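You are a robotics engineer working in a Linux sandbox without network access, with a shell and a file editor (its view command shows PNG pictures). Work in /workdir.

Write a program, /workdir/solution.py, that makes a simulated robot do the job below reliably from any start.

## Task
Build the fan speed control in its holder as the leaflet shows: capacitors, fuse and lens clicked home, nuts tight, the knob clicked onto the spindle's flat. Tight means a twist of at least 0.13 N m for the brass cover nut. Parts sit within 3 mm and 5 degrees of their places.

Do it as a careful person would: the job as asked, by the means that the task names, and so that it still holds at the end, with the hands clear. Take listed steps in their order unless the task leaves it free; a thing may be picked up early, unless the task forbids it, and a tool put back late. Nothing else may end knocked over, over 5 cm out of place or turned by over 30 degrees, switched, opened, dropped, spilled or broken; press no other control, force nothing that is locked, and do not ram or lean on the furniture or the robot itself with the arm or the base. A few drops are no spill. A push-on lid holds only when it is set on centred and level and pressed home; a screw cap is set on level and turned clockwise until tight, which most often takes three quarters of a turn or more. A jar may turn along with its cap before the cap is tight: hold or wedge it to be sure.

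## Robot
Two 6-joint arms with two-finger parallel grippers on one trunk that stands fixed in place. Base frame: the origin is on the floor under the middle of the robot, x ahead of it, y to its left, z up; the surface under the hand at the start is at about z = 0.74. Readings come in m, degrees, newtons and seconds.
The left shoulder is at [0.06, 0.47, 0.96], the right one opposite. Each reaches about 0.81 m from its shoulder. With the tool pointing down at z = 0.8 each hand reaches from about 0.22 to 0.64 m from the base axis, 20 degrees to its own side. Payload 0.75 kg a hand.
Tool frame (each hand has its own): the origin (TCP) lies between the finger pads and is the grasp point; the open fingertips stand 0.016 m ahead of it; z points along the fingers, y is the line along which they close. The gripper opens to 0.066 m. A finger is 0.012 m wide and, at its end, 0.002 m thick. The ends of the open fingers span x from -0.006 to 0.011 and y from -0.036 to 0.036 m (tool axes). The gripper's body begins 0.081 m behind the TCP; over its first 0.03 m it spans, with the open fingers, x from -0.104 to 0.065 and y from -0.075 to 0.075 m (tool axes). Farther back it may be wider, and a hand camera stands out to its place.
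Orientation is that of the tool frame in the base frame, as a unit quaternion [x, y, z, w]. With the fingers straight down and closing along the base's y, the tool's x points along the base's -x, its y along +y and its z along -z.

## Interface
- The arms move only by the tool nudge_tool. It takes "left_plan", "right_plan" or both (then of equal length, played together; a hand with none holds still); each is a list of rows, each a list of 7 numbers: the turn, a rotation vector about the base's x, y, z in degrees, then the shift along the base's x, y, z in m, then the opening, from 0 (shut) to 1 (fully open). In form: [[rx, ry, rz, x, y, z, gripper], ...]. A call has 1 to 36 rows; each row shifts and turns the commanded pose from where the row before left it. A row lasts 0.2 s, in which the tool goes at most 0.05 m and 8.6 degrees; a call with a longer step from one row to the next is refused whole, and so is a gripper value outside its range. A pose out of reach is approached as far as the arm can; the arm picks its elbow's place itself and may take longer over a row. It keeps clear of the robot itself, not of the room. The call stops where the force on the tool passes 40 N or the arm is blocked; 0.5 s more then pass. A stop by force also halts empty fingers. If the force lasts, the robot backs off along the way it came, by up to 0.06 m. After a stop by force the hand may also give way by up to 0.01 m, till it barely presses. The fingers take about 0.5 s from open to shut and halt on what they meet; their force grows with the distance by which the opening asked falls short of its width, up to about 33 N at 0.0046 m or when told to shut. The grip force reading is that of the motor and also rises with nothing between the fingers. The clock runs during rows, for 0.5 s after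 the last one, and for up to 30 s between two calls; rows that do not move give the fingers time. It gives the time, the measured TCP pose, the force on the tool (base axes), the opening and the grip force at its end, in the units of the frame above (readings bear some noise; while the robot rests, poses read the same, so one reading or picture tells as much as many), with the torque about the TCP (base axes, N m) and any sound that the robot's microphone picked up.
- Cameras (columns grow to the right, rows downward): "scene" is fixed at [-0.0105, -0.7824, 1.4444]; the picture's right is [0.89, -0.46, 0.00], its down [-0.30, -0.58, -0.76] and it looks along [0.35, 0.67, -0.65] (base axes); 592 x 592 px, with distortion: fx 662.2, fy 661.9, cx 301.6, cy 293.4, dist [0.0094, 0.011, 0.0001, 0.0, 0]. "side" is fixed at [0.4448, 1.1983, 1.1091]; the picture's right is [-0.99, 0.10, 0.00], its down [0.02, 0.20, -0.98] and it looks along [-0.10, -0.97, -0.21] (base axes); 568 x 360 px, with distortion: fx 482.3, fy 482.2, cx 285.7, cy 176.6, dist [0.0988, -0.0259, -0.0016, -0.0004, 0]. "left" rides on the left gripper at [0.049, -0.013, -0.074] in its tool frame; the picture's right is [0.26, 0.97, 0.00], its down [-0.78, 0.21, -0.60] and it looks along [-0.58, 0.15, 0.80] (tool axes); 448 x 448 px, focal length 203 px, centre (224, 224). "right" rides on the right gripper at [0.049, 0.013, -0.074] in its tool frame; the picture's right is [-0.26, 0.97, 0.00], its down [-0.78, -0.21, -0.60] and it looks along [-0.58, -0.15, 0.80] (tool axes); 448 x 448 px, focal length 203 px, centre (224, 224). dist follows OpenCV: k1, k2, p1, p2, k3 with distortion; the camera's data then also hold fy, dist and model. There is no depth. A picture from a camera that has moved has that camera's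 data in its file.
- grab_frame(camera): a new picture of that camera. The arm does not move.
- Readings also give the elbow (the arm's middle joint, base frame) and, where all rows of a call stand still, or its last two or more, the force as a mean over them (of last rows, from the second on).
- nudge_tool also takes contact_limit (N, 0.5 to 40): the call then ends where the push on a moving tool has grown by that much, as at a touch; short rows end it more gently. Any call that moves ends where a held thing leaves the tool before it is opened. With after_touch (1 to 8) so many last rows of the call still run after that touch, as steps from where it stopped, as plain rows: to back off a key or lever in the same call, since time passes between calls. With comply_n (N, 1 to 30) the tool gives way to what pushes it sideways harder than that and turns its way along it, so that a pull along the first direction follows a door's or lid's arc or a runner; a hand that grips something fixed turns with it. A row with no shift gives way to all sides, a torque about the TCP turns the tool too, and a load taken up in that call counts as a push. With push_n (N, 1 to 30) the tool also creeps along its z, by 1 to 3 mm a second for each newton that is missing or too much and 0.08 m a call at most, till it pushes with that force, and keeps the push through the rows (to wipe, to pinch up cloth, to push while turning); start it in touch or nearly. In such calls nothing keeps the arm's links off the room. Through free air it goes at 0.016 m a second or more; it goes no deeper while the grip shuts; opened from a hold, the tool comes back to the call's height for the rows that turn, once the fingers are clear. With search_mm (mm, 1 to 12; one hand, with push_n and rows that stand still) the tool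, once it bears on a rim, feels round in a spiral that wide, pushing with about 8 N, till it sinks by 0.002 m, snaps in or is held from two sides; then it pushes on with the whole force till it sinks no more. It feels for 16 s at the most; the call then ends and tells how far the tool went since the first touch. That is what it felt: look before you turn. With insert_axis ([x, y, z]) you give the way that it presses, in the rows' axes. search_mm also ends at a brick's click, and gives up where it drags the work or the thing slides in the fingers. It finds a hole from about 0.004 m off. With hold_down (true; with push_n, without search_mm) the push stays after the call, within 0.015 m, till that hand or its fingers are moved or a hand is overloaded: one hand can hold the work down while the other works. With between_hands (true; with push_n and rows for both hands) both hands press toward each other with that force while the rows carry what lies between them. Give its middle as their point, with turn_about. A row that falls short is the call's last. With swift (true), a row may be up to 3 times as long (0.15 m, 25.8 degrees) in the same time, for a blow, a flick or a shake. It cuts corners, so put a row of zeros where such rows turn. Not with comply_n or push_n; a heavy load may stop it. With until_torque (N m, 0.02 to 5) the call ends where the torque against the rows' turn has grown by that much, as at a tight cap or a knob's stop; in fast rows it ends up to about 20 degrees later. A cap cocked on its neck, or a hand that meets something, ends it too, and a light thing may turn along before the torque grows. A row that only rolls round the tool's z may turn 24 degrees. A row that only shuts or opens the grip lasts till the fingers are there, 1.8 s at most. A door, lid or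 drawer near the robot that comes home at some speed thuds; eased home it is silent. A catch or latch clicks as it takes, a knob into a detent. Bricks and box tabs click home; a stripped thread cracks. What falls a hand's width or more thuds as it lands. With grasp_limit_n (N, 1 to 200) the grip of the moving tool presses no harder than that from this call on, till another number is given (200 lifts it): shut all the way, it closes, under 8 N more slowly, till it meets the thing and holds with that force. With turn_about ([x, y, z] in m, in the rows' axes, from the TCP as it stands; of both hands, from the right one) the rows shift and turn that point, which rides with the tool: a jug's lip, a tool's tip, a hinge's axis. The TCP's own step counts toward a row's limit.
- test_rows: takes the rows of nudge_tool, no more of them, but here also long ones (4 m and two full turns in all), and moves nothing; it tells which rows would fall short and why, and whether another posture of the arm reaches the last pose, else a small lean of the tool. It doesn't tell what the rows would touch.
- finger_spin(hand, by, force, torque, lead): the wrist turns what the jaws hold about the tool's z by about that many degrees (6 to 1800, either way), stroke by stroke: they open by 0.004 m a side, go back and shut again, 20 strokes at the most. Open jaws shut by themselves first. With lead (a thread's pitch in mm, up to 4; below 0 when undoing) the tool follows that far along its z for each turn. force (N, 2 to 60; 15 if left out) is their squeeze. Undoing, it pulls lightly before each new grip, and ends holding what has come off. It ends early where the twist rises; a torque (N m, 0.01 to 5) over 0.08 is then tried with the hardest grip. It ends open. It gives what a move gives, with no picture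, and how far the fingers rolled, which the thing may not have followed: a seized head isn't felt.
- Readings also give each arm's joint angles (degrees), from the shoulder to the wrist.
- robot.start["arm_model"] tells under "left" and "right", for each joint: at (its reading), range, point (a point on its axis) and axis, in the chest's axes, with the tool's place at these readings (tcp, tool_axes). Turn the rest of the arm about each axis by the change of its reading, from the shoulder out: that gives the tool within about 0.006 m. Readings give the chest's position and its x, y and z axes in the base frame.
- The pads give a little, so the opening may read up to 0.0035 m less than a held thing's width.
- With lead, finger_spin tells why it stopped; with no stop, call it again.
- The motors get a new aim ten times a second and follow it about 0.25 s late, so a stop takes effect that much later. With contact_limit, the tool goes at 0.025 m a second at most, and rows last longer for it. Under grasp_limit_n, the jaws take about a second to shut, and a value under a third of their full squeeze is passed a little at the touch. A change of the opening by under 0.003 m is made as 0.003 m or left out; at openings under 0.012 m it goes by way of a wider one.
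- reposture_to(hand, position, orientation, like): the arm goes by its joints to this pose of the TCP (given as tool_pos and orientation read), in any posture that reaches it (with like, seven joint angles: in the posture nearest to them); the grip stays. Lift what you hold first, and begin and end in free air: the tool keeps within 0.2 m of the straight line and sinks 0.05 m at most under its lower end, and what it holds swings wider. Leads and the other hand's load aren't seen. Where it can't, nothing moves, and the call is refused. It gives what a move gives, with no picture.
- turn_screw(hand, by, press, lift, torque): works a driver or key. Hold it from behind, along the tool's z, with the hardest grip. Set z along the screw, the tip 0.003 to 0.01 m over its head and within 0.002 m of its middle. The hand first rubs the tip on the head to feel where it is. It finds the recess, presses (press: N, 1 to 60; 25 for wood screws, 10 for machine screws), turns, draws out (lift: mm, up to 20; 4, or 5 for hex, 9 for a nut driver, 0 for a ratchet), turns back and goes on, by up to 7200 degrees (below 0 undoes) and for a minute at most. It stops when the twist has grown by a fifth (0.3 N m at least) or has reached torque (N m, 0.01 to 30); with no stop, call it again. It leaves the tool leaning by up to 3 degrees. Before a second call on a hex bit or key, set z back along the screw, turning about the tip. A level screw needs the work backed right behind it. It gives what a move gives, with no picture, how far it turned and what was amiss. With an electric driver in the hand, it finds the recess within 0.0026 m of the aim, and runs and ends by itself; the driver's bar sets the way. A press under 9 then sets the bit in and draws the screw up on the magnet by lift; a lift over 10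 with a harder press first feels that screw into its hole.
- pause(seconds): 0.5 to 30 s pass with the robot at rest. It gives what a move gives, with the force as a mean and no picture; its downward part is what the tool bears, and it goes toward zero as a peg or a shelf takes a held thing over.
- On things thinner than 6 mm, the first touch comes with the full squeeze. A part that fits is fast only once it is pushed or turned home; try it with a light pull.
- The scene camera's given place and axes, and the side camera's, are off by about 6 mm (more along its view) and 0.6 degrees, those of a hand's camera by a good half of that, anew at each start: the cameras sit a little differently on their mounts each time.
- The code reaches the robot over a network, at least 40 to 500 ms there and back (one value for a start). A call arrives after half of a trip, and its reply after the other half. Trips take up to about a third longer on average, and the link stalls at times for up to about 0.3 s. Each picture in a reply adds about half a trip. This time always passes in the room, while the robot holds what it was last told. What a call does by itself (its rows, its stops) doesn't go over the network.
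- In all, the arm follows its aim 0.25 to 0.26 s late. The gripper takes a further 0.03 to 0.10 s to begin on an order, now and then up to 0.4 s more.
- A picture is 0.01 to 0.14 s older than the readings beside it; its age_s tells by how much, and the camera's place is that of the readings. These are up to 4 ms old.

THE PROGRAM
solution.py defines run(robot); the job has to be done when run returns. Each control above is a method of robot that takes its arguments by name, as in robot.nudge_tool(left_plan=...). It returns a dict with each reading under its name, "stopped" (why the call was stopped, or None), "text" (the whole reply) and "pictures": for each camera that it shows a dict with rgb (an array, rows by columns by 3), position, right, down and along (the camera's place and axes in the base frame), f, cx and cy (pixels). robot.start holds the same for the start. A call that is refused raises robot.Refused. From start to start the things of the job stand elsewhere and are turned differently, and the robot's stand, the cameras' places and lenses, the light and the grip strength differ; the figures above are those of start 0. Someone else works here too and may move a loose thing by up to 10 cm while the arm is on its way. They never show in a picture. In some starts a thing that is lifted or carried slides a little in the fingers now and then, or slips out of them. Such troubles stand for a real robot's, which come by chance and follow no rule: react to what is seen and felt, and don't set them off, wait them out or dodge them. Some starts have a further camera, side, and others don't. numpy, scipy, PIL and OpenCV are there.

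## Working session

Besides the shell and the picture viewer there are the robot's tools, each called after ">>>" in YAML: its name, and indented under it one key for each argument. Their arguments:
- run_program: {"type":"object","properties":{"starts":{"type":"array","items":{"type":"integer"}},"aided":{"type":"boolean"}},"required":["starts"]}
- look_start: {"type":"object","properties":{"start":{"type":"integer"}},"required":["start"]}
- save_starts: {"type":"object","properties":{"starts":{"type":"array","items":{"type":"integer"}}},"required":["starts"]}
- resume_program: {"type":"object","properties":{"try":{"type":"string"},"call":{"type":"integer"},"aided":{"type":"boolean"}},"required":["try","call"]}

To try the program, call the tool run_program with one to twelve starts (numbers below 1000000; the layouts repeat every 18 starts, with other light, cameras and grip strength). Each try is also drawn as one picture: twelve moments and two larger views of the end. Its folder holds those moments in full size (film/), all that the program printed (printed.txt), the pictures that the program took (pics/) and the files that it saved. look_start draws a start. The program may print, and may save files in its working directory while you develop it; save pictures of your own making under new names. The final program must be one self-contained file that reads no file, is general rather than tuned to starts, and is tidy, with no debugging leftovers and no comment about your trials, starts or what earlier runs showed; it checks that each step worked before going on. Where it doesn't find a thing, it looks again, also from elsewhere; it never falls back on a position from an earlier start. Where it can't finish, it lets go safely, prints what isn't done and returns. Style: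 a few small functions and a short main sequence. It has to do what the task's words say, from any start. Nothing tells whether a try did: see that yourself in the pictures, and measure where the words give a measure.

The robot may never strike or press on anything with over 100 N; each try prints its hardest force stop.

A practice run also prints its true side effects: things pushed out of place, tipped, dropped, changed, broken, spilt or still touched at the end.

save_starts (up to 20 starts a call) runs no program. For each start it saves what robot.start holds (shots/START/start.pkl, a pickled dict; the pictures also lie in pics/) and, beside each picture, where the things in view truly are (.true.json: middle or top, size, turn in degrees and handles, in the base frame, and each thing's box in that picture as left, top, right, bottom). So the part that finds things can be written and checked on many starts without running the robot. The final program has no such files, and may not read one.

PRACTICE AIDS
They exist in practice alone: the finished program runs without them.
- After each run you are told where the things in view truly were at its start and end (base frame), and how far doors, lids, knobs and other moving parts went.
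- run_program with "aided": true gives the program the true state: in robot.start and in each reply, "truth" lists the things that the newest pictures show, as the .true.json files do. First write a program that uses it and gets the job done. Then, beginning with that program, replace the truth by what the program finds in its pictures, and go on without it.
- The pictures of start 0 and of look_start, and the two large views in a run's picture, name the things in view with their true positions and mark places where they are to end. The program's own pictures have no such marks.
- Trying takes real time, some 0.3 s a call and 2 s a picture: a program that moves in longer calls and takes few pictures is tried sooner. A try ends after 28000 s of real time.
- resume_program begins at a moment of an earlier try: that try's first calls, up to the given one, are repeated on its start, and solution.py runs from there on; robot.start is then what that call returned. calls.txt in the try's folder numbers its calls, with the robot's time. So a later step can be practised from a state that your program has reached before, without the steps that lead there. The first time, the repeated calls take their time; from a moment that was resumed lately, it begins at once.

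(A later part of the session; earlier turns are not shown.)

```bash
cd /workdir; ls; wc -l src/*; cat ed.py; cat mk; cat tmp/p1.py
```

```text
__pycache__
ba0.py
bb.py
d2.py
dev.py
ds.py
dv.py
ed.py
fb.py
fb2.py
kc.py
kin0.py
mk
order
ov.py
pics
py
runs
shots
sim.py
solution.py
specs.py
src
src_016
src_017
src_018
src_019
start0
tl.py
tmp
x_arm.py
x_base.py
x_knob.py
x_nut.py
   250 src/arm.py
   251 src/find.py
    59 src/geo.py
    57 src/kin.py
    85 src/main.py
    55 src/models.py
   145 src/parts.py
   170 src/plan.py
   108 src/room.py
   152 src/setup.py
   115 src/solid.py
   163 src/vision.py
   318 src/work.py
  1928 total
def sub(path, old, new, count=1):
    s = open(path).read()
    assert old in s, (path, old)
    open(path, 'w').write(s.replace(old, new, count))
#!/bin/bash
# mk extra... : src files in order + extras -> solution.py
cd /workdir; cat $(for f in $(cat order); do echo src/$f.py; done) "$@" > solution.py; python -m py_compile solution.py && wc -l solution.py
from ed import sub
import re
sub('arm', "def follow(self, path, speed=1., free=True, **options):", "def follow(self, path, speed=1., free=True):")
sub('arm', "self.command([*aims, aims[-1]], **options)", "self.command([*aims, aims[-1]])")
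s=open('src/arm.py').read()
a=s.index("\n    def twist(self, doubtful):"); b=s.index("\n\nclass Stroke:")
s=s[:a]+'''
    def swing(self, point, angles, speed):
        """Turn the gripping hand through these angles about the vertical at the point."""
        self.follow(self.joints(turn_at(point, angles) @ self.tool), speed, free=False)

    def pull(self, point, poses):
        """Go to the poses without slowing; gives the twist that is then felt about the vertical at the point."""
        q = self.joints(poses)
        self.ways = np.where(np.abs(q[-1] - self.q) > .04, np.sign(q[-1] - self.q), self.ways)
        self.command(q + self.lead(q, self.ways))
        return self.torque[2] + np.cross(self.tool[:3, 3] - point, self.force)[2]
'''+s[b:]
open('src/arm.py','w').write(s)
sub('geo', '''def inverse(T):''', '''def turn_at(point, degrees):
    """A turn about the vertical at the point."""
    return shift(point) @ turn(Z, degrees) @ shift(-point)


def inverse(T):''')
s=open('src/work.py').read()
a=s.index("# ---------------------------------------------------------------- turning the nuts")
s=s[:a]+'''# ---------------------------------------------------------------- turning the nuts

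NUT_OPENING, NUT_HEAD = 28 * MM, 18 * MM * Z
THREAD = 2250  # degrees that the hand turns to run a nut down, with what is lost in each stroke
TIGHT = .16  # N m, with a margin for the error of the reading
FULL_GRIP = 13.8 * MM, 15.7 * MM  # the opening when the nut's head lies on the soft pads


def sweep_for(room, part, depth, steps):
    """The arm, and up to so many tool poses 5 degrees apart, that turn the nut clockwise with the fingertips this
    far past its head's middle. A nearly straight elbow is hard to steer, so that way counts for less."""
    headings, best = np.arange(360, -360, -5), (0,)
    centre = apply(room.pose_of(part.name), NUT_HEAD)
    for arm, tilt, flip, (elbow, worth) in product(room.arms, range(0, 56, 5), (0, 180), ((48, 1.1), (35, 1), (28, .55))):
        tools = hand_pose(centre, headings, tilt, flip) @ shift(depth * Z - FINGERTIP)
        q = arm.joints(tools)
        good = (strain(q) < 1.6) & (q[:, 2] > elbow) & np.r_[True, np.abs(np.diff(q, axis=0)).max(1) < 12]
        if good.any():
            raised = arm.joints(shift(depth / 4 * Z) @ tools[good])
            good[good] = room.clearance(arm, raised, NUT_OPENING, ignore=[part.name], far=5 * MM) > 3 * MM
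        for run in np.split(np.arange(len(q)), np.flatnonzero(~good)):
            run = run[1:][max(0, len(run) - steps - 1) // 2:][:steps]
            if len(run) > 4:
                best = max(best, ((len(run) - 2) * worth * (1 - tilt / 200), arm, tools[run]), key=lambda option: option[0])
    if len(best) == 1:
        raise Setback(f'no hand can turn the {part.name}')
    return best[1:]


def come_to_nut(room, part, depth, steps):
    """Bring a hand before the nut; gives the arm and the poses of its sweep, reckoned from the nut's foot."""
    foot = room.pose_of(part.name)[:3, 3]
    room.things[part.name] = (part.shape, shift(foot))
    arm, tools = sweep_for(room, part, depth, steps)
    report('sweep', arm.side, len(tools) * 5, describe(tools[0]), describe(tools[-1]), arm.joints(tools)[:, 2].min())
    room.take_turn(arm)
    arm.opening = NUT_OPENING
    room.travel(arm, arm.joints(tools[0] @ shift(-BACK_OFF * Z)))
    return arm, shift(-foot) @ tools


def see_nut(room, arm, part):
    """Where the nut's foot is now."""
    views = room.prepare([arm.look()], part.name)
    fit = refine(views, part.shape, room.pose_of(part.name), spread(1, .1), (4, 3, 2, 1.5))
    report('nut', fit.share, off_place(room, part, fit.pose)[1] * 1e3, truth_of(part, fit.pose), views=views, part=part, T=fit.pose)
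    if fit.share < .3:
        raise Setback(f'the {part.name} does not show on its stud')
    room.things[part.name] = (part.shape, shift(fit.pose[:3, 3]))
    return fit.pose[:3, 3]


def run_down(room, part):
    """Spin the nut down with the fingertips, which slip on it once it bears."""
    is_down = lambda: room.screwed.get(part.name, 0) > THREAD and off_place(room, part, room.pose_of(part.name))[1] < 2.5 * MM
    if is_down():
        return
    arm, tools = come_to_nut(room, part, 4 * MM, 30)
    angles, lag = -5. * np.arange(1, len(tools)), np.zeros(3)
    for count in range(int(1.4 * THREAD / -angles[-1])):
        foot = see_nut(room, arm, part)
        if is_down():
            return arm.glide(arm.tool @ shift(-BACK_OFF * Z), .25)
        tool = shift(foot) @ tools[0]
        miss = apply(tool, FINGERTIP) - apply(arm.tool, FINGERTIP)
        lag += .5 * miss.clip(-4 * MM, 4 * MM) if count else 0
        if np.linalg.norm(miss) > 4 * MM:
            Stroke(arm, tool, FINGERTIP).reach(tool, (1.5, 1.5, 2))
        arm.grip(0)
        arm.follow(arm.joints(shift(-3 * MM * Z) @ turn_at(foot, angles) @ arm.tool), .9, free=False)
        room.screwed[part.name] = room.screwed.get(part.name, 0) - angles[-1]
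        report('turned', arm.width * 1e3, room.screwed[part.name], apply(inverse(arm.tool), foot + NUT_HEAD) * 1e3)
        arm.grip(NUT_OPENING)
        arm.follow(arm.joints(shift(foot + lag) @ tools[::-1]))
    raise Setback(f'the {part.name} does not run down')


def tighten(room, part):
    """Turn the nut on with the full grip, till the twist is TIGHT more than that of the same strokes with open fingers."""
    arm, tools = come_to_nut(room, part, 16.5 * MM, 10)
    pulls = np.linspace(0, 5 - 5 * len(tools), 9)[1:].reshape(4, 2)
    idle, twists = [], [0]
    for count in range(18):
        foot = see_nut(room, arm, part)
        Stroke(arm, shift(foot) @ tools[0], FINGERTIP).reach(shift(foot) @ tools[0], (1.3, 1.3, 1), 6)
        arm.grip(0 if count > 1 else NUT_OPENING)
        start = arm.tool
        each = [arm.pull(foot, turn_at(foot, angles) @ start) for angles in pulls]
        twist = np.mean(each)
        report('twist', arm.width * 1e3, np.array(each), twist - np.mean(idle or 0), apply(inverse(start), foot + NUT_HEAD) * 1e3, apply(inverse(arm.tool), foot + NUT_HEAD) * 1e3, arm.force)
        if count <= 1:
            idle.append(twist)
        elif arm.width > FULL_GRIP[1]:
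            tools = tools @ shift(MM * Z)
        elif arm.width > FULL_GRIP[0]:
            twists.append(twist - np.mean(idle))
        arm.grip(NUT_OPENING)
        arm.glide(shift(9 * MM * Z) @ arm.tool)
        if np.mean(twists[-2:]) > TIGHT:
            print(f'The {part.name} takes a twist of {np.mean(twists[-2:]):.2f} N m.')
            see_nut(room, arm, part)
            return arm.glide(arm.tool @ shift(-BACK_OFF * Z), .25)
        arm.follow(arm.joints(shift(foot + 9 * MM * Z) @ tools[::-1]))
    raise Setback(f'the {part.name} does not come tight')
'''
open('src/work.py','w').write(s)
sub('room', "self.fitted, self.screwed, self.failed_grasps = set(), set(), {", "self.fitted, self.screwed, self.failed_grasps = set(), {}, {")
sub('main', "        tighten(room, part)\n", "        run_down(room, part)\n        checkpoint(room, 'down', part.name)\n        tighten(room, part)\n")
sub('parts', "[FLAT, DOWN, UP], grasps, 12.7, 7)", "[FLAT, DOWN, UP], grasps, 12.7, 9.5)")
s=open('dev.py').read()
s=s.replace("vars(room).update(d['extra']); room.arms = []", "vars(room).update(d['extra']); room.arms = []; room.screwed = room.screwed if isinstance(room.screwed, dict) else {n: 2300 for n in room.screwed}")
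open('dev.py','w').write(s)
```

```bash
cd /workdir; cat src/geo.py src/kin.py src/solid.py
```

```text
from collections import namedtuple
from contextlib import contextmanager
from functools import cached_property
from itertools import product

import numpy as np
import cv2
from scipy.optimize import least_squares
from scipy.spatial import ConvexHull
from scipy.spatial.transform import Rotation

MM = 0.001
X, Y, Z = np.eye(3)


# ---------------------------------------------------------------- poses (4 x 4, single or stacked)

def unit(v):
    return v / np.maximum(np.linalg.norm(v, axis=-1, keepdims=True), 1e-12)


def pose(rotation=np.eye(3), position=np.zeros(3)):
    rotation, position = np.asarray(rotation, float), np.asarray(position, float)
    out = np.zeros(np.broadcast_shapes(rotation.shape[:-2], position.shape[:-1]) + (4, 4))
    out[..., :3, :3], out[..., :3, 3], out[..., 3, 3] = rotation, position, 1
    return out


def shift(position):
    return pose(position=position)


def turn(axis, degrees):
    angle, K = np.radians(np.asarray(degrees, float))[..., None, None], cross_matrix(axis)
    return pose(np.eye(3) + np.sin(angle) * K + (1 - np.cos(angle)) * (K @ K))


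def inverse(T):
    back = np.swapaxes(T[..., :3, :3], -1, -2)
    return pose(back, -(back @ T[..., :3, 3:])[..., 0])


def apply(T, points):
    return points @ np.swapaxes(T[..., :3, :3], -1, -2) + (T[:3, 3] if T.ndim == 2 else T[..., None, :3, 3])


def nudged(T, step):
    """T shifted by step[:3] and turned about its own origin by the rotation vector step[3:]."""
    return pose(Rotation.from_rotvec(step[3:]).as_matrix() @ T[:3, :3], T[:3, 3] + step[:3])


def step_between(A, B):
    between = B[..., :3, :3] @ np.swapaxes(A[..., :3, :3], -1, -2)
    vector = Rotation.from_matrix(between.reshape(-1, 3, 3)).as_rotvec().reshape(between.shape[:-1])
    return np.concatenate([B[..., :3, 3] - A[..., :3, 3], vector], -1)


def cross_matrix(v):
    return np.array([[0, -v[2], v[1]], [v[2], 0, -v[0]], [-v[1], v[0], 0]])


# ---------------------------------------------------------------- arm kinematics

UPPER_ARM, FOREARM, HAND = np.array([0.0595, 0, 0.3]), 0.3, 0.1997
JOINT_AXES = (Z, Y, Y, Z, Y, Z)
JOINT_LOW = np.array([-170, -100, 22, -165, 12, -168.])
JOINT_HIGH = np.array([170, 69.3, 165, 165, 120, 168.])
JOINT_STOPS = JOINT_LOW - [4, 3, 8, 9, 9, 6], JOINT_HIGH + [4, .5, 9, 9, 5, 6]


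def chain(shoulder, q):
    """Frames of the six joints and of the tool at joint angles q (degrees)."""
    links = (shoulder, 0 * Z, UPPER_ARM, FOREARM * Z, 0 * Z, 0 * Z)
    T, frames = np.eye(4), []
    for k in range(6):
        T = T @ shift(links[k]) @ turn(JOINT_AXES[k], q[..., k])
        frames.append(T)
    return frames + [T @ shift(HAND * Z)]


def jacobian(shoulder, q):
    """Shift and turn of the tool for each radian of each joint."""
    frames = chain(shoulder, q)
    axes = np.array([F[:3, :3] @ a for F, a in zip(frames, JOINT_AXES)])
    levers = frames[6][:3, 3] - np.array([F[:3, 3] for F in frames[:6]])
    return np.c_[np.cross(axes, levers), axes].T


def joints_for(shoulder, T):
    """Joint angles (elbow up, wrist bent down) that give the tool poses T."""
    wrist = T[..., :3, 3] - HAND * T[..., :3, 2] - shoulder
    span, upper = np.linalg.norm(wrist, axis=-1), np.linalg.norm(UPPER_ARM)
    bend = np.arccos(np.clip((span ** 2 - upper ** 2 - FOREARM ** 2) / (2 * upper * FOREARM), -1, 1))
    crank = np.arctan2(UPPER_ARM[0], UPPER_ARM[2])
    lean = np.arccos(wrist[..., 2] / span) - np.arctan2(FOREARM * np.sin(bend), upper + FOREARM * np.cos(bend))
    q0, q1, q2 = np.degrees([np.arctan2(wrist[..., 1], wrist[..., 0]), lean - crank, bend + crank])
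    R = inverse(turn(Z, q0) @ turn(Y, q1 + q2)) @ T
    q3, q4, q5 = np.degrees([np.arctan2(R[..., 1, 2], R[..., 0, 2]), np.arccos(np.clip(R[..., 2, 2], -1, 1)),
                             np.arctan2(R[..., 2, 1], -R[..., 2, 0])])
    return np.stack([q0, q1, q2, q3, q4, q5], -1)


def hand_pose(position, heading=0., tilt=0., flip=0.):
    """Tool pose whose fingers point down, tilted toward the heading; flip 180 puts the camera on top."""
    return shift(position) @ turn(Z, heading) @ turn(Y, 180 - np.asarray(tilt, float)) @ turn(Z, flip)


def gravity_load(shoulder, q):
    """Torque (N m) of the arm's own weight on each joint."""
    frames, load = chain(shoulder, q), np.zeros(np.shape(q))
    for link, centre, mass in ((1, (.02, 0, .2), .8), (2, (0, 0, .17), .75), (5, (-.01, 0, .07), .9)):
        point = (frames[link] @ np.r_[centre, 1])[..., :3]
        for k in range(6 if link == 5 else link + 1):
            moment = np.cross(point - frames[k][..., :3, 3], -9.81 * mass * Z)
            load[..., k] += (moment * (frames[k][..., :3, :3] @ JOINT_AXES[k])).sum(-1)
    return load


# ---------------------------------------------------------------- shapes made of convex solids (given in mm)

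class Solid:
    """A convex solid with one paint, its face planes and points along its edges."""

    def __init__(self, corners, paint, spacing=1.5):
        corners = np.asarray(corners, float) * MM
        hull = ConvexHull(corners)
        self.paint, self.corners = paint, corners[hull.vertices]
        self.planes, face = np.unique(hull.equations.round(9), axis=0, return_inverse=True)
        self.middle = (corners.min(0) + corners.max(0)) / 2
        self.radius = np.linalg.norm(corners - self.middle, axis=1).max()
        rows = []
        for i, k in np.argwhere(face[hull.neighbors] > face[:, None]):
            a, b = corners[np.delete(hull.simplices[i], k)]
            length = np.linalg.norm(b - a)
            count = max(1, round(length / (spacing * MM)))
            normals = self.planes[[face[i], face[hull.neighbors[i, k]]], :3].ravel()
            rows += [np.r_[a + (b - a) * (n + .5) / count, (b - a) / count, normals]
                     for n in range(count) if length > .2 * MM]
        self.edges = np.reshape(rows, (-1, 4, 3))


def block(x, y, z, paint, spacing=1.5):
    return Solid([(a, b, c) for a in x for b in y for c in z], paint, spacing)


def lathe(profile, paint, at=(0, 0), sides=24):
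    """A solid of revolution about z from (radius, height) pairs."""
    angles = np.arange(sides) * 2 * np.pi / sides
    ring = np.c_[np.cos(angles), np.sin(angles)] * (1 + 3.3 / sides ** 2)
    return Solid([(*(point * r + at), z) for r, z in profile for point in ring], paint)


def rod(radius, z, paint, at=(0, 0), sides=24):
    return lathe([(radius, z[0]), (radius, z[1])], paint, at, sides)


class Shape:
    def __init__(self, solids):
        self.solids = solids
        self.edges = np.concatenate([s.edges for s in solids])
        self.owner = np.concatenate([np.full(len(s.edges), k) for k, s in enumerate(solids)])
        self.corners = np.concatenate([s.corners for s in solids])
        self.middles = np.array([s.middle for s in solids])
        self.radii = np.array([s.radius for s in solids])
        self.low, self.high = self.corners.min(0), self.corners.max(0)
        self.middle = (self.low + self.high) / 2

    def distance(self, points, far=.03):
        """About how far the points lie outside the shape; infinite for those farther than far from its box."""
        distance = np.full(points.shape[:-1], np.inf)
        beyond = np.maximum(self.low - points, points - self.high)
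        near = (beyond[..., 0] < far) & (beyond[..., 1] < far) & (beyond[..., 2] < far)
        if near.any():
            inner = np.float32(np.c_[points[near], np.ones(near.sum())].T)
            distance[near] = np.min([(np.float32(solid.planes) @ inner).max(0) for solid in self.solids], 0)
        return distance

    @cached_property
    def patches(self):
        """Small pieces that make up the outer surface: their middles, normals times areas, and paints."""
        random, rows = np.random.default_rng(0), []
        area = np.prod(np.sort(self.high - self.low)[1:]) / 110
        for solid in self.solids:
            triangles = solid.corners[ConvexHull(solid.corners).simplices]
            normals = np.cross(triangles[:, 1] - triangles[:, 0], triangles[:, 2] - triangles[:, 0]) / 2
            normals *= np.sign(((triangles[:, 0] - solid.corners.mean(0)) * normals).sum(1))[:, None]
            areas = np.cumsum(np.linalg.norm(normals, axis=1))
            count = max(12, int(areas[-1] / area))
            picks = np.searchsorted(areas, (np.arange(count) + .5) / count * areas[-1])
            points = (random.dirichlet(np.ones(3), count)[:, None] @ triangles[picks])[:, 0]
            rows.append(np.c_[points, unit(normals[picks]) * areas[-1] / count, np.full(count, solid.paint)])
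        rows = np.concatenate(rows)
        rows = rows[self.distance(rows[:, :3] + unit(rows[:, 3:6]) * .2 * MM) > .1 * MM]
        return rows[:, :3], rows[:, 3:6], rows[:, 6].astype(int)

    def skin(self, spacing):
        """Points about so many mm apart all over the shape's surface."""
        points = [self.corners]
        for solid in self.solids:
            for triangle in solid.corners[ConvexHull(solid.corners).simplices]:
                n = int(np.ptp(triangle, axis=0).max() / (spacing * MM) * 2) + 1
                points.append(np.array([(i, j, n - i - j) for i in range(n + 1) for j in range(n + 1 - i)]) @ triangle / n)
        points = np.concatenate(points)
        return points[np.unique(np.round(points / (spacing * MM)), axis=0, return_index=True)[1]]

    @cached_property
    def skin_points(self):
        return self.skin(max(3, (self.high - self.low).max() / MM / 16))

    def outline(self, eye):
        """Mask of the edge points that show as an edge from the point eye."""
        point, _, one, two = self.edges.transpose(1, 0, 2)
        faces_one, faces_two = ((eye - point) * one).sum(1) > 0, ((eye - point) * two).sum(1) > 0
        return (faces_one != faces_two) | (faces_one & ((one * two).sum(1) < .8))


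def cast(scene, eye, rays):
    """Distance to, and paint of, the first thing that each ray meets in a list of (shape, pose)."""
    depth, paint = np.full(len(rays), np.inf), np.full(len(rays), -1)
    for shape, T in scene:
        origin, ways = (eye - T[:3, 3]) @ T[:3, :3], rays @ T[:3, :3]
        offset = shape.middles - origin
        near = (offset ** 2).sum(1) - np.maximum(ways @ offset.T, 0) ** 2 < shape.radii ** 2
        for k in np.flatnonzero(near.any(0)):
            solid, index = shape.solids[k], np.flatnonzero(near[:, k])
            slope = ways[index] @ solid.planes[:, :3].T + 1e-15
            t = -(solid.planes[:, :3] @ origin + solid.planes[:, 3]) / slope
            enter, leave = np.where(slope < 0, t, 0).max(1), np.where(slope > 0, t, np.inf).min(1)
            hit = (enter < leave) & (enter < depth[index])
            depth[index[hit]], paint[index[hit]] = enter[hit], solid.paint
    return depth, paint
```

```bash
cd /workdir; cat src/vision.py src/models.py
```

```text
# ---------------------------------------------------------------- pictures

BARE, TABLE, WOOD, BROWN, BOARD, RED, YELLOW, BLUE, WHITE, BRASS, STEEL, BLACK, CREAM, FINGER, BACKDROP = range(-1, 14)
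FAMILIES = (WHITE, STEEL, CREAM, BLACK, BARE), (YELLOW, BRASS), (RED,), (BLUE,), (WOOD,), (BLACK, BROWN)
# paint: colour (log red/green, log green/blue), its least and greatest share, its spread, and the
# darkest and lightest log brightness beside the table's
PAINTS = {TABLE: ((-.21, .09), .85, 1.25, .04, -1.1, .5), WOOD: ((.16, .25), .8, 1.2, .04, -.7, .6),
          BROWN: ((.17, .02), .65, 1.35, .045, -1., -.1), BOARD: ((-.55, .24), .7, 1.15, .07, -.9, .3),
          RED: ((.8, .03), .5, 1.7, .12, -.9, .7), YELLOW: ((.16, .83), .62, 1.6, .1, -.6, .8),
          BLUE: ((-.38, -.47), .45, 1.5, .11, -1., .6), WHITE: ((-.04, -.05), 0, 2.5, .045, -.05, 1.),
          BRASS: ((.2, .58), .76, 1.7, .08, -.9, .7), STEEL: ((.03, .05), -1, 2, .06, -.8, .5),
          BLACK: ((-.04, -.08), 0, 1.5, .06, -3., -.42), CREAM: ((.01, .09), .7, 1.5, .05, -.25, .8),
          FINGER: ((-.03, -.05), 0, 2, .06, -3., -.3), BACKDROP: ((0, -.03), -2, 2.5, .045, -.3, 1.)}
PAIRS = np.array([[1., -1, 0], [0, 1, -1]]).T
Fit = namedtuple('Fit', 'pose information share length')


class View:
    """A hand camera's picture, with the camera's pose and the things that may hide others in it."""

    def __init__(self, picture, camera, fingers, table_colour):
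        self.rgb = picture['rgb'].astype(np.float32)
        self.focal, self.centre = picture['f'], np.array([picture['cx'], picture['cy']]) - .5
        self.camera, self.fingers, self.maps = camera, fingers, {}
        self.expect([])
        logs = np.log(cv2.GaussianBlur(self.rgb, (0, 0), .7) + 12)
        colour = np.dstack([logs @ PAIRS, logs.max(2)]).astype(np.float32)
        self.table_colour = table_colour
        if table_colour is None:
            green = (colour[..., 0] < -.05) & (colour[..., 1] > .05) & (colour[..., 1] - colour[..., 0] > .22)
            self.table_colour = np.median(colour[green], 0) if green.any() else np.r_[PAINTS[TABLE][0], 5]
        for tolerance in (.09, .05):
            table = np.linalg.norm(colour[..., :2] - self.table_colour[:2], axis=2) < tolerance
            if table.mean() > .03:
                self.table_colour = np.r_[np.median(colour[table, :2], 0), np.percentile(colour[table, 2], 65)]
        self.colour = np.float16(colour - self.table_colour + [*PAINTS[TABLE][0], 0])

    def project(self, points):
        local = (points - self.camera[:3, 3]) @ self.camera[:3, :3]
        return local[..., :2] / np.maximum(local[..., 2:], 1e-3) * self.focal + self.centre

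    def rays(self, pixels):
        return unit(np.c_[(pixels - self.centre) / self.focal, np.ones(len(pixels))]) @ self.camera[:3, :3].T

    def inside(self, pixels, border=3):
        return (np.abs(pixels - self.centre) < self.centre - border).all(-1)

    def expect(self, things, beyond=TABLE):
        """Note which known things the picture should show, besides the fingers, and what lies beyond them."""
        self.hiders = self.fingers + list(things)
        size = self.rgb.shape[0]
        grid = np.stack(np.meshgrid(*[np.arange(1.5, size, 4)] * 2), -1)
        depth, paint = cast(self.hiders, self.camera[:3, 3], self.rays(grid.reshape(-1, 2)))
        self.expected = np.where(np.isfinite(depth), paint, beyond).reshape(grid.shape[:2])

    def unexplained(self, paint):
        """0 where a finger, the backdrop or a known thing of about this paint should be, else 1."""
        alike = [FINGER, BACKDROP] + [other for family in FAMILIES if paint in family for other in family]
        known = cv2.dilate(np.float32(np.isin(self.expected, alike)), np.ones((3, 3)))
        return 1 - cv2.resize(known, self.rgb.shape[:2], interpolation=cv2.INTER_NEAREST)

    def strangeness(self):
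        """How unlike each pixel is to what should be there, from 0 to 1."""
        spread_out = lambda mask: cv2.resize(cv2.dilate(np.float32(mask), np.ones((3, 3))), self.rgb.shape[:2])
        return 1 - np.max([spread_out(self.expected == paint) * (np.sqrt(self.likeness(paint)) if paint in PAINTS else 1)
                           for paint in np.unique(self.expected)], 0)

    def likeness(self, paint):
        """How much each pixel looks like the paint, from 0 to 1."""
        if paint not in self.maps:
            hue, least, most, spread, darkest, lightest = PAINTS[paint]
            red, green, light = cv2.split(np.float32(self.colour))
            share = np.clip((red * hue[0] + green * hue[1]) / (hue[0] ** 2 + hue[1] ** 2), least, most)
            off = ((red - share * hue[0]) ** 2 + (green - share * hue[1]) ** 2) / spread ** 2
            self.maps[paint] = np.uint8(255 * np.exp(-.5 * (off + ((light - light.clip(darkest, lightest)) / .15) ** 2)) + .5)
        return self.maps[paint] * np.float32(1 / 255)


def sample(image, pixels):
    pixels = pixels.astype(np.float32)
    return cv2.remap(image, pixels[..., 0], pixels[..., 1], cv2.INTER_LINEAR, borderMode=cv2.BORDER_REPLICATE)


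def seen_edges(view, shape, T):
    """The shape's edge points in sight: place, pixel, tangent in pixels and the paints on both sides."""
    eye = view.camera[:3, 3]
    edges = shape.edges[shape.outline(apply(inverse(T), eye))]
    points = apply(T, edges[:, 0])
    pixels = view.project(points)
    keep = view.inside(pixels)
    points, pixels = points[keep], pixels[keep]
    tangents = view.project(points + edges[keep, 1] @ T[:3, :3].T) - pixels
    across = 1.2 * unit(tangents) @ [[0, 1], [-1, 0]]
    rays = view.rays(np.concatenate([pixels, pixels - across, pixels + across]))
    own_depth, own_paint = (a.reshape(3, -1) for a in cast([(shape, T)], eye, rays))
    depth, paint = (a.reshape(3, -1) for a in cast(view.hiders, eye, rays))
    distance = np.linalg.norm(points - eye, axis=1)
    keep = (own_depth[0] > distance - .3 * MM) & (depth.min(0) > distance - .5 * MM) & (paint != FINGER).all(0)
    paints = np.where(own_depth < depth, own_paint, paint)[1:]
    return points[keep], pixels[keep], tangents[keep], paints[:, keep]


def edge_candidates(view, pixels, tangents, paints, reach):
    """For each edge point the three likeliest offsets of the edge in the picture, with their scores."""
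    along = unit(tangents)[:, None]
    steps = np.arange(-np.ceil(reach) - 2, np.ceil(reach) + 2.1, .5)
    lines = pixels[:, None] + steps[:, None] * (along @ [[0, 1], [-1, 0]])
    profile = sum(sample(view.rgb, lines + k * along) for k in (-.8, 0, .8)) / 3
    change = np.linalg.norm(profile[:, 5:-1] - profile[:, 1:-5] + profile[:, 4:-2] - profile[:, 2:-4], axis=2)
    change /= np.sqrt(profile[:, 3:-3].mean(2) + 20)
    looks = np.zeros(paints.shape + steps.shape)
    for paint in np.unique(paints[paints >= 0]):
        rows = (paints == paint).any(0)
        like = sample(view.likeness(paint), lines[rows])
        for side in (0, 1):
            mine, theirs = paints[side, rows, None], paints[1 - side, rows, None]
            backing = (mine <= WOOD) & (theirs == paint) & (mine != paint)
            looks[side, rows] = np.maximum(looks[side, rows], (mine == paint) * like + backing * (1 - .8 * like) * np.where(mine < 0, 1, .7))
    before, peak, after = change[:, :-2], change[:, 1:-1], change[:, 2:]
    score = ((peak >= before) & (peak > after)) * peak ** 2 / (peak ** 2 + 9)
    score = score * (.25 + .75 * looks[0, :, :-8]) * (.25 + .75 * looks[1, :, 8:])
    offset = steps[4:-4] + .25 * (before - after) / np.minimum(before - 2 * peak + after, -1e-6)
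    best = np.argsort(-score, axis=1)[:, :3]
    return np.take_along_axis(offset, best, 1), np.take_along_axis(score, best, 1)


def edge_terms(view, shape, T, reach):
    """How each edge point moves across itself with the pose, where it may lie, and its weight."""
    points, pixels, tangents, paints = seen_edges(view, shape, T)
    if len(points) == 0:
        return np.zeros((0, 6)), np.zeros((0, 3)), np.zeros((0, 3)), np.zeros(0)
    across = unit(tangents) @ [[0, 1], [-1, 0]]
    slope = np.stack([((view.project(points + 1e-6 * e) - pixels) * across).sum(1) for e in np.eye(3)], 1) * 1e6
    slope = np.c_[slope, np.cross(points - T[:3, 3], slope)]
    weight = np.minimum(np.linalg.norm(tangents, axis=1) / 3, 1)
    return (slope, *edge_candidates(view, pixels, tangents, paints, reach), weight)


def spread(shifts, turns, frame=np.eye(4)):
    """Information matrix of a pose that is known to so many mm and degrees along the frame's axes."""
    sigma = np.r_[np.ones(3) * shifts * MM, np.radians(np.ones(3) * turns)]
    axes = np.kron(np.eye(2), frame[:3, :3])
    return axes @ np.diag(sigma ** -2.) @ axes.T


def refine(views, shape, T, prior, reaches=(5, 3, 2, 1.5), centre=None):
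    """Fit the pose to the edges in the views. Gives the pose, its information, the share of edges found and their length."""
    centre = T if centre is None else centre
    shapes = shape if isinstance(shape, list) else [shape] * len(views)
    for reach in reaches:
        terms = [edge_terms(view, seen, T, reach) for view, seen in zip(views, shapes)]
        slope, offset, score, weight = (np.concatenate(part) for part in zip(*terms))
        step, pull = np.zeros(6), prior @ step_between(T, centre)
        for sigma in np.geomspace(reach / 1.5, max(reach / 4, .45), 5):
            belief = score * np.exp(-.5 * ((offset - (slope @ step)[:, None]) / sigma) ** 2)
            belief /= belief.sum(1, keepdims=True) + .08
            found = weight * belief.sum(1)
            information = slope.T @ (slope * found[:, None])
            step = np.linalg.solve(information + prior, slope.T @ (weight * (belief * offset).sum(1)) + pull)
        T = nudged(T, step)
    return Fit(T, information, found.sum() / (weight.sum() + 2), weight.sum())


# ---------------------------------------------------------------- the hand, the base and the parts

def finger_shape(side, margin=0.):
    m = margin
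    blade = [(x, y, 15.5 + m) for x in (8.25 + m, -1.4 - m) for y in (.1 - m, 2.5 + m)]
    blade += [(19 + m, 4.6 - m, -35), (19 + m, 23 + m, -35), (-24.4 - m, 6.3 - m, -50), (-24.4 - m, 25 + m, -50)]
    knuckle = [(x, y, z) for y in (5 - m, 30 + m) for x, z in
               ((18, -34), (28 + m, -46), (29 + m, -55), (22, -81), (-20, -81), (-26 - m, -55), (-23, -50))]
    return Shape([Solid(np.multiply(corners, (1, side, 1)), FINGER) for corners in (blade, knuckle)])


def fingers_at(tool, width, shapes):
    return [(shape, tool @ shift(side * width / 2 * Y)) for shape, side in zip(shapes, (-1, 1))]


def pad(x, y, half_x, half_y, paint):
    return block((x - half_x, x + half_x), (y - half_y, y + half_y), (-.1, .04), paint)


def base_shape():
    solids = [block((-54.8, 54.8), (-84.7, 84.7), (-7, 0), BROWN, 2.5), block((-43.5, 45), (7.1, 81.1), (-.1, .02), BOARD),
              pad(28.5, 42, 8.2, 18.2, BLUE), pad(0, 42, 7.2, 16.2, YELLOW), pad(-28.5, 42, 6.7, 14.2, RED),
              pad(0, 71, 17.5, 7.1, WHITE), rod(6.4, (0, 10), BRASS, (0, -38)), rod(2.25, (0, 7), STEEL, (-18.7, -38), 12)]
    for side in (-1, 1):
        sockets = ((28.5, 42 + 12 * side), (0, 42 + 10 * side), (-28.5, 42 + 8 * side), (11 * side, 71))
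        solids += [rod(4.05, (0, 7), BRASS, at, 16) for at in sockets]
        solids += [rod(2.15, (0, 36.5), STEEL, (43.6 * side, 8), 12),
                   lathe([(2.45, 36.5), (2.45, 48.5), (1.5, 50.5)], STEEL, (43.6 * side, 8), 12)]
    return Shape(solids)


def holder_shape():
    solids = [block((-67.5, 67.5), (-97.8, 97.8), (-19, -7), WOOD, 2.5)]
    for side in (-1, 1):
        solids += [block((55.5 * side, 67.5 * side), (-44.7, 44.7), (-7, -2.2), WOOD, 2.5),
                   block((-29.7, 29.7), (85.5 * side, 97.8 * side), (-7, -2.2), WOOD, 2.5)]
    return Shape(solids)


FINGERS = [finger_shape(side) for side in (-1, 1)]
FINGER_MASKS = [finger_shape(side, 1.) for side in (-1, 1)]
BASE, HOLDER = base_shape(), holder_shape()
FIXTURE = Shape(BASE.solids + HOLDER.solids)
TRAY = Shape([block((-75, 75), (-120, 120), (-12, 0), WOOD, 3), block((34, 49), (-13, 112), (0, 8), WOOD, 3),
              block((20, 63), (-54, -38.5), (0, 8), WOOD, 3), block((34, 46), (-99, -87), (0, 10), BARE, 50)]
             + [rod(2, (0, 10), STEEL, (-43, y), 8) for y in (14, 54, 94)])
LEAFLET, ANY_LEAFLET = (Shape([Solid([(x, y, z) for y in (-half, half) for x, z in ((0, 0), (121, 0), (121, 295))], BACKDROP, 6)])
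                        for half in (210, 340))
LEAFLET_FOOT = Shape([block((0, 40), (-210, 210), (0, 2), BACKDROP, 99), block((-14, 40), (-240, 240), (0, 1), TABLE, 99)])
HAND_BODY = Shape([block(x, y, z, FINGER, 50) for x, y, z in (
    ((-106, -58), (-25, 25), (-140, -81)), ((-60, -15), (-25, 25), (-140, -95)), ((-24, 24), (-75, 75), (-102, -81)),
    ((-30, 30), (-42, 42), (-150, -95)), ((20, 66), (-28, 28), (-110, -74)))] + [rod(42, (-235, -140), FINGER, sides=8)])
STAND = Shape([block((-200, 188), (-650, 650), (700, 838), BACKDROP, 500)])
```

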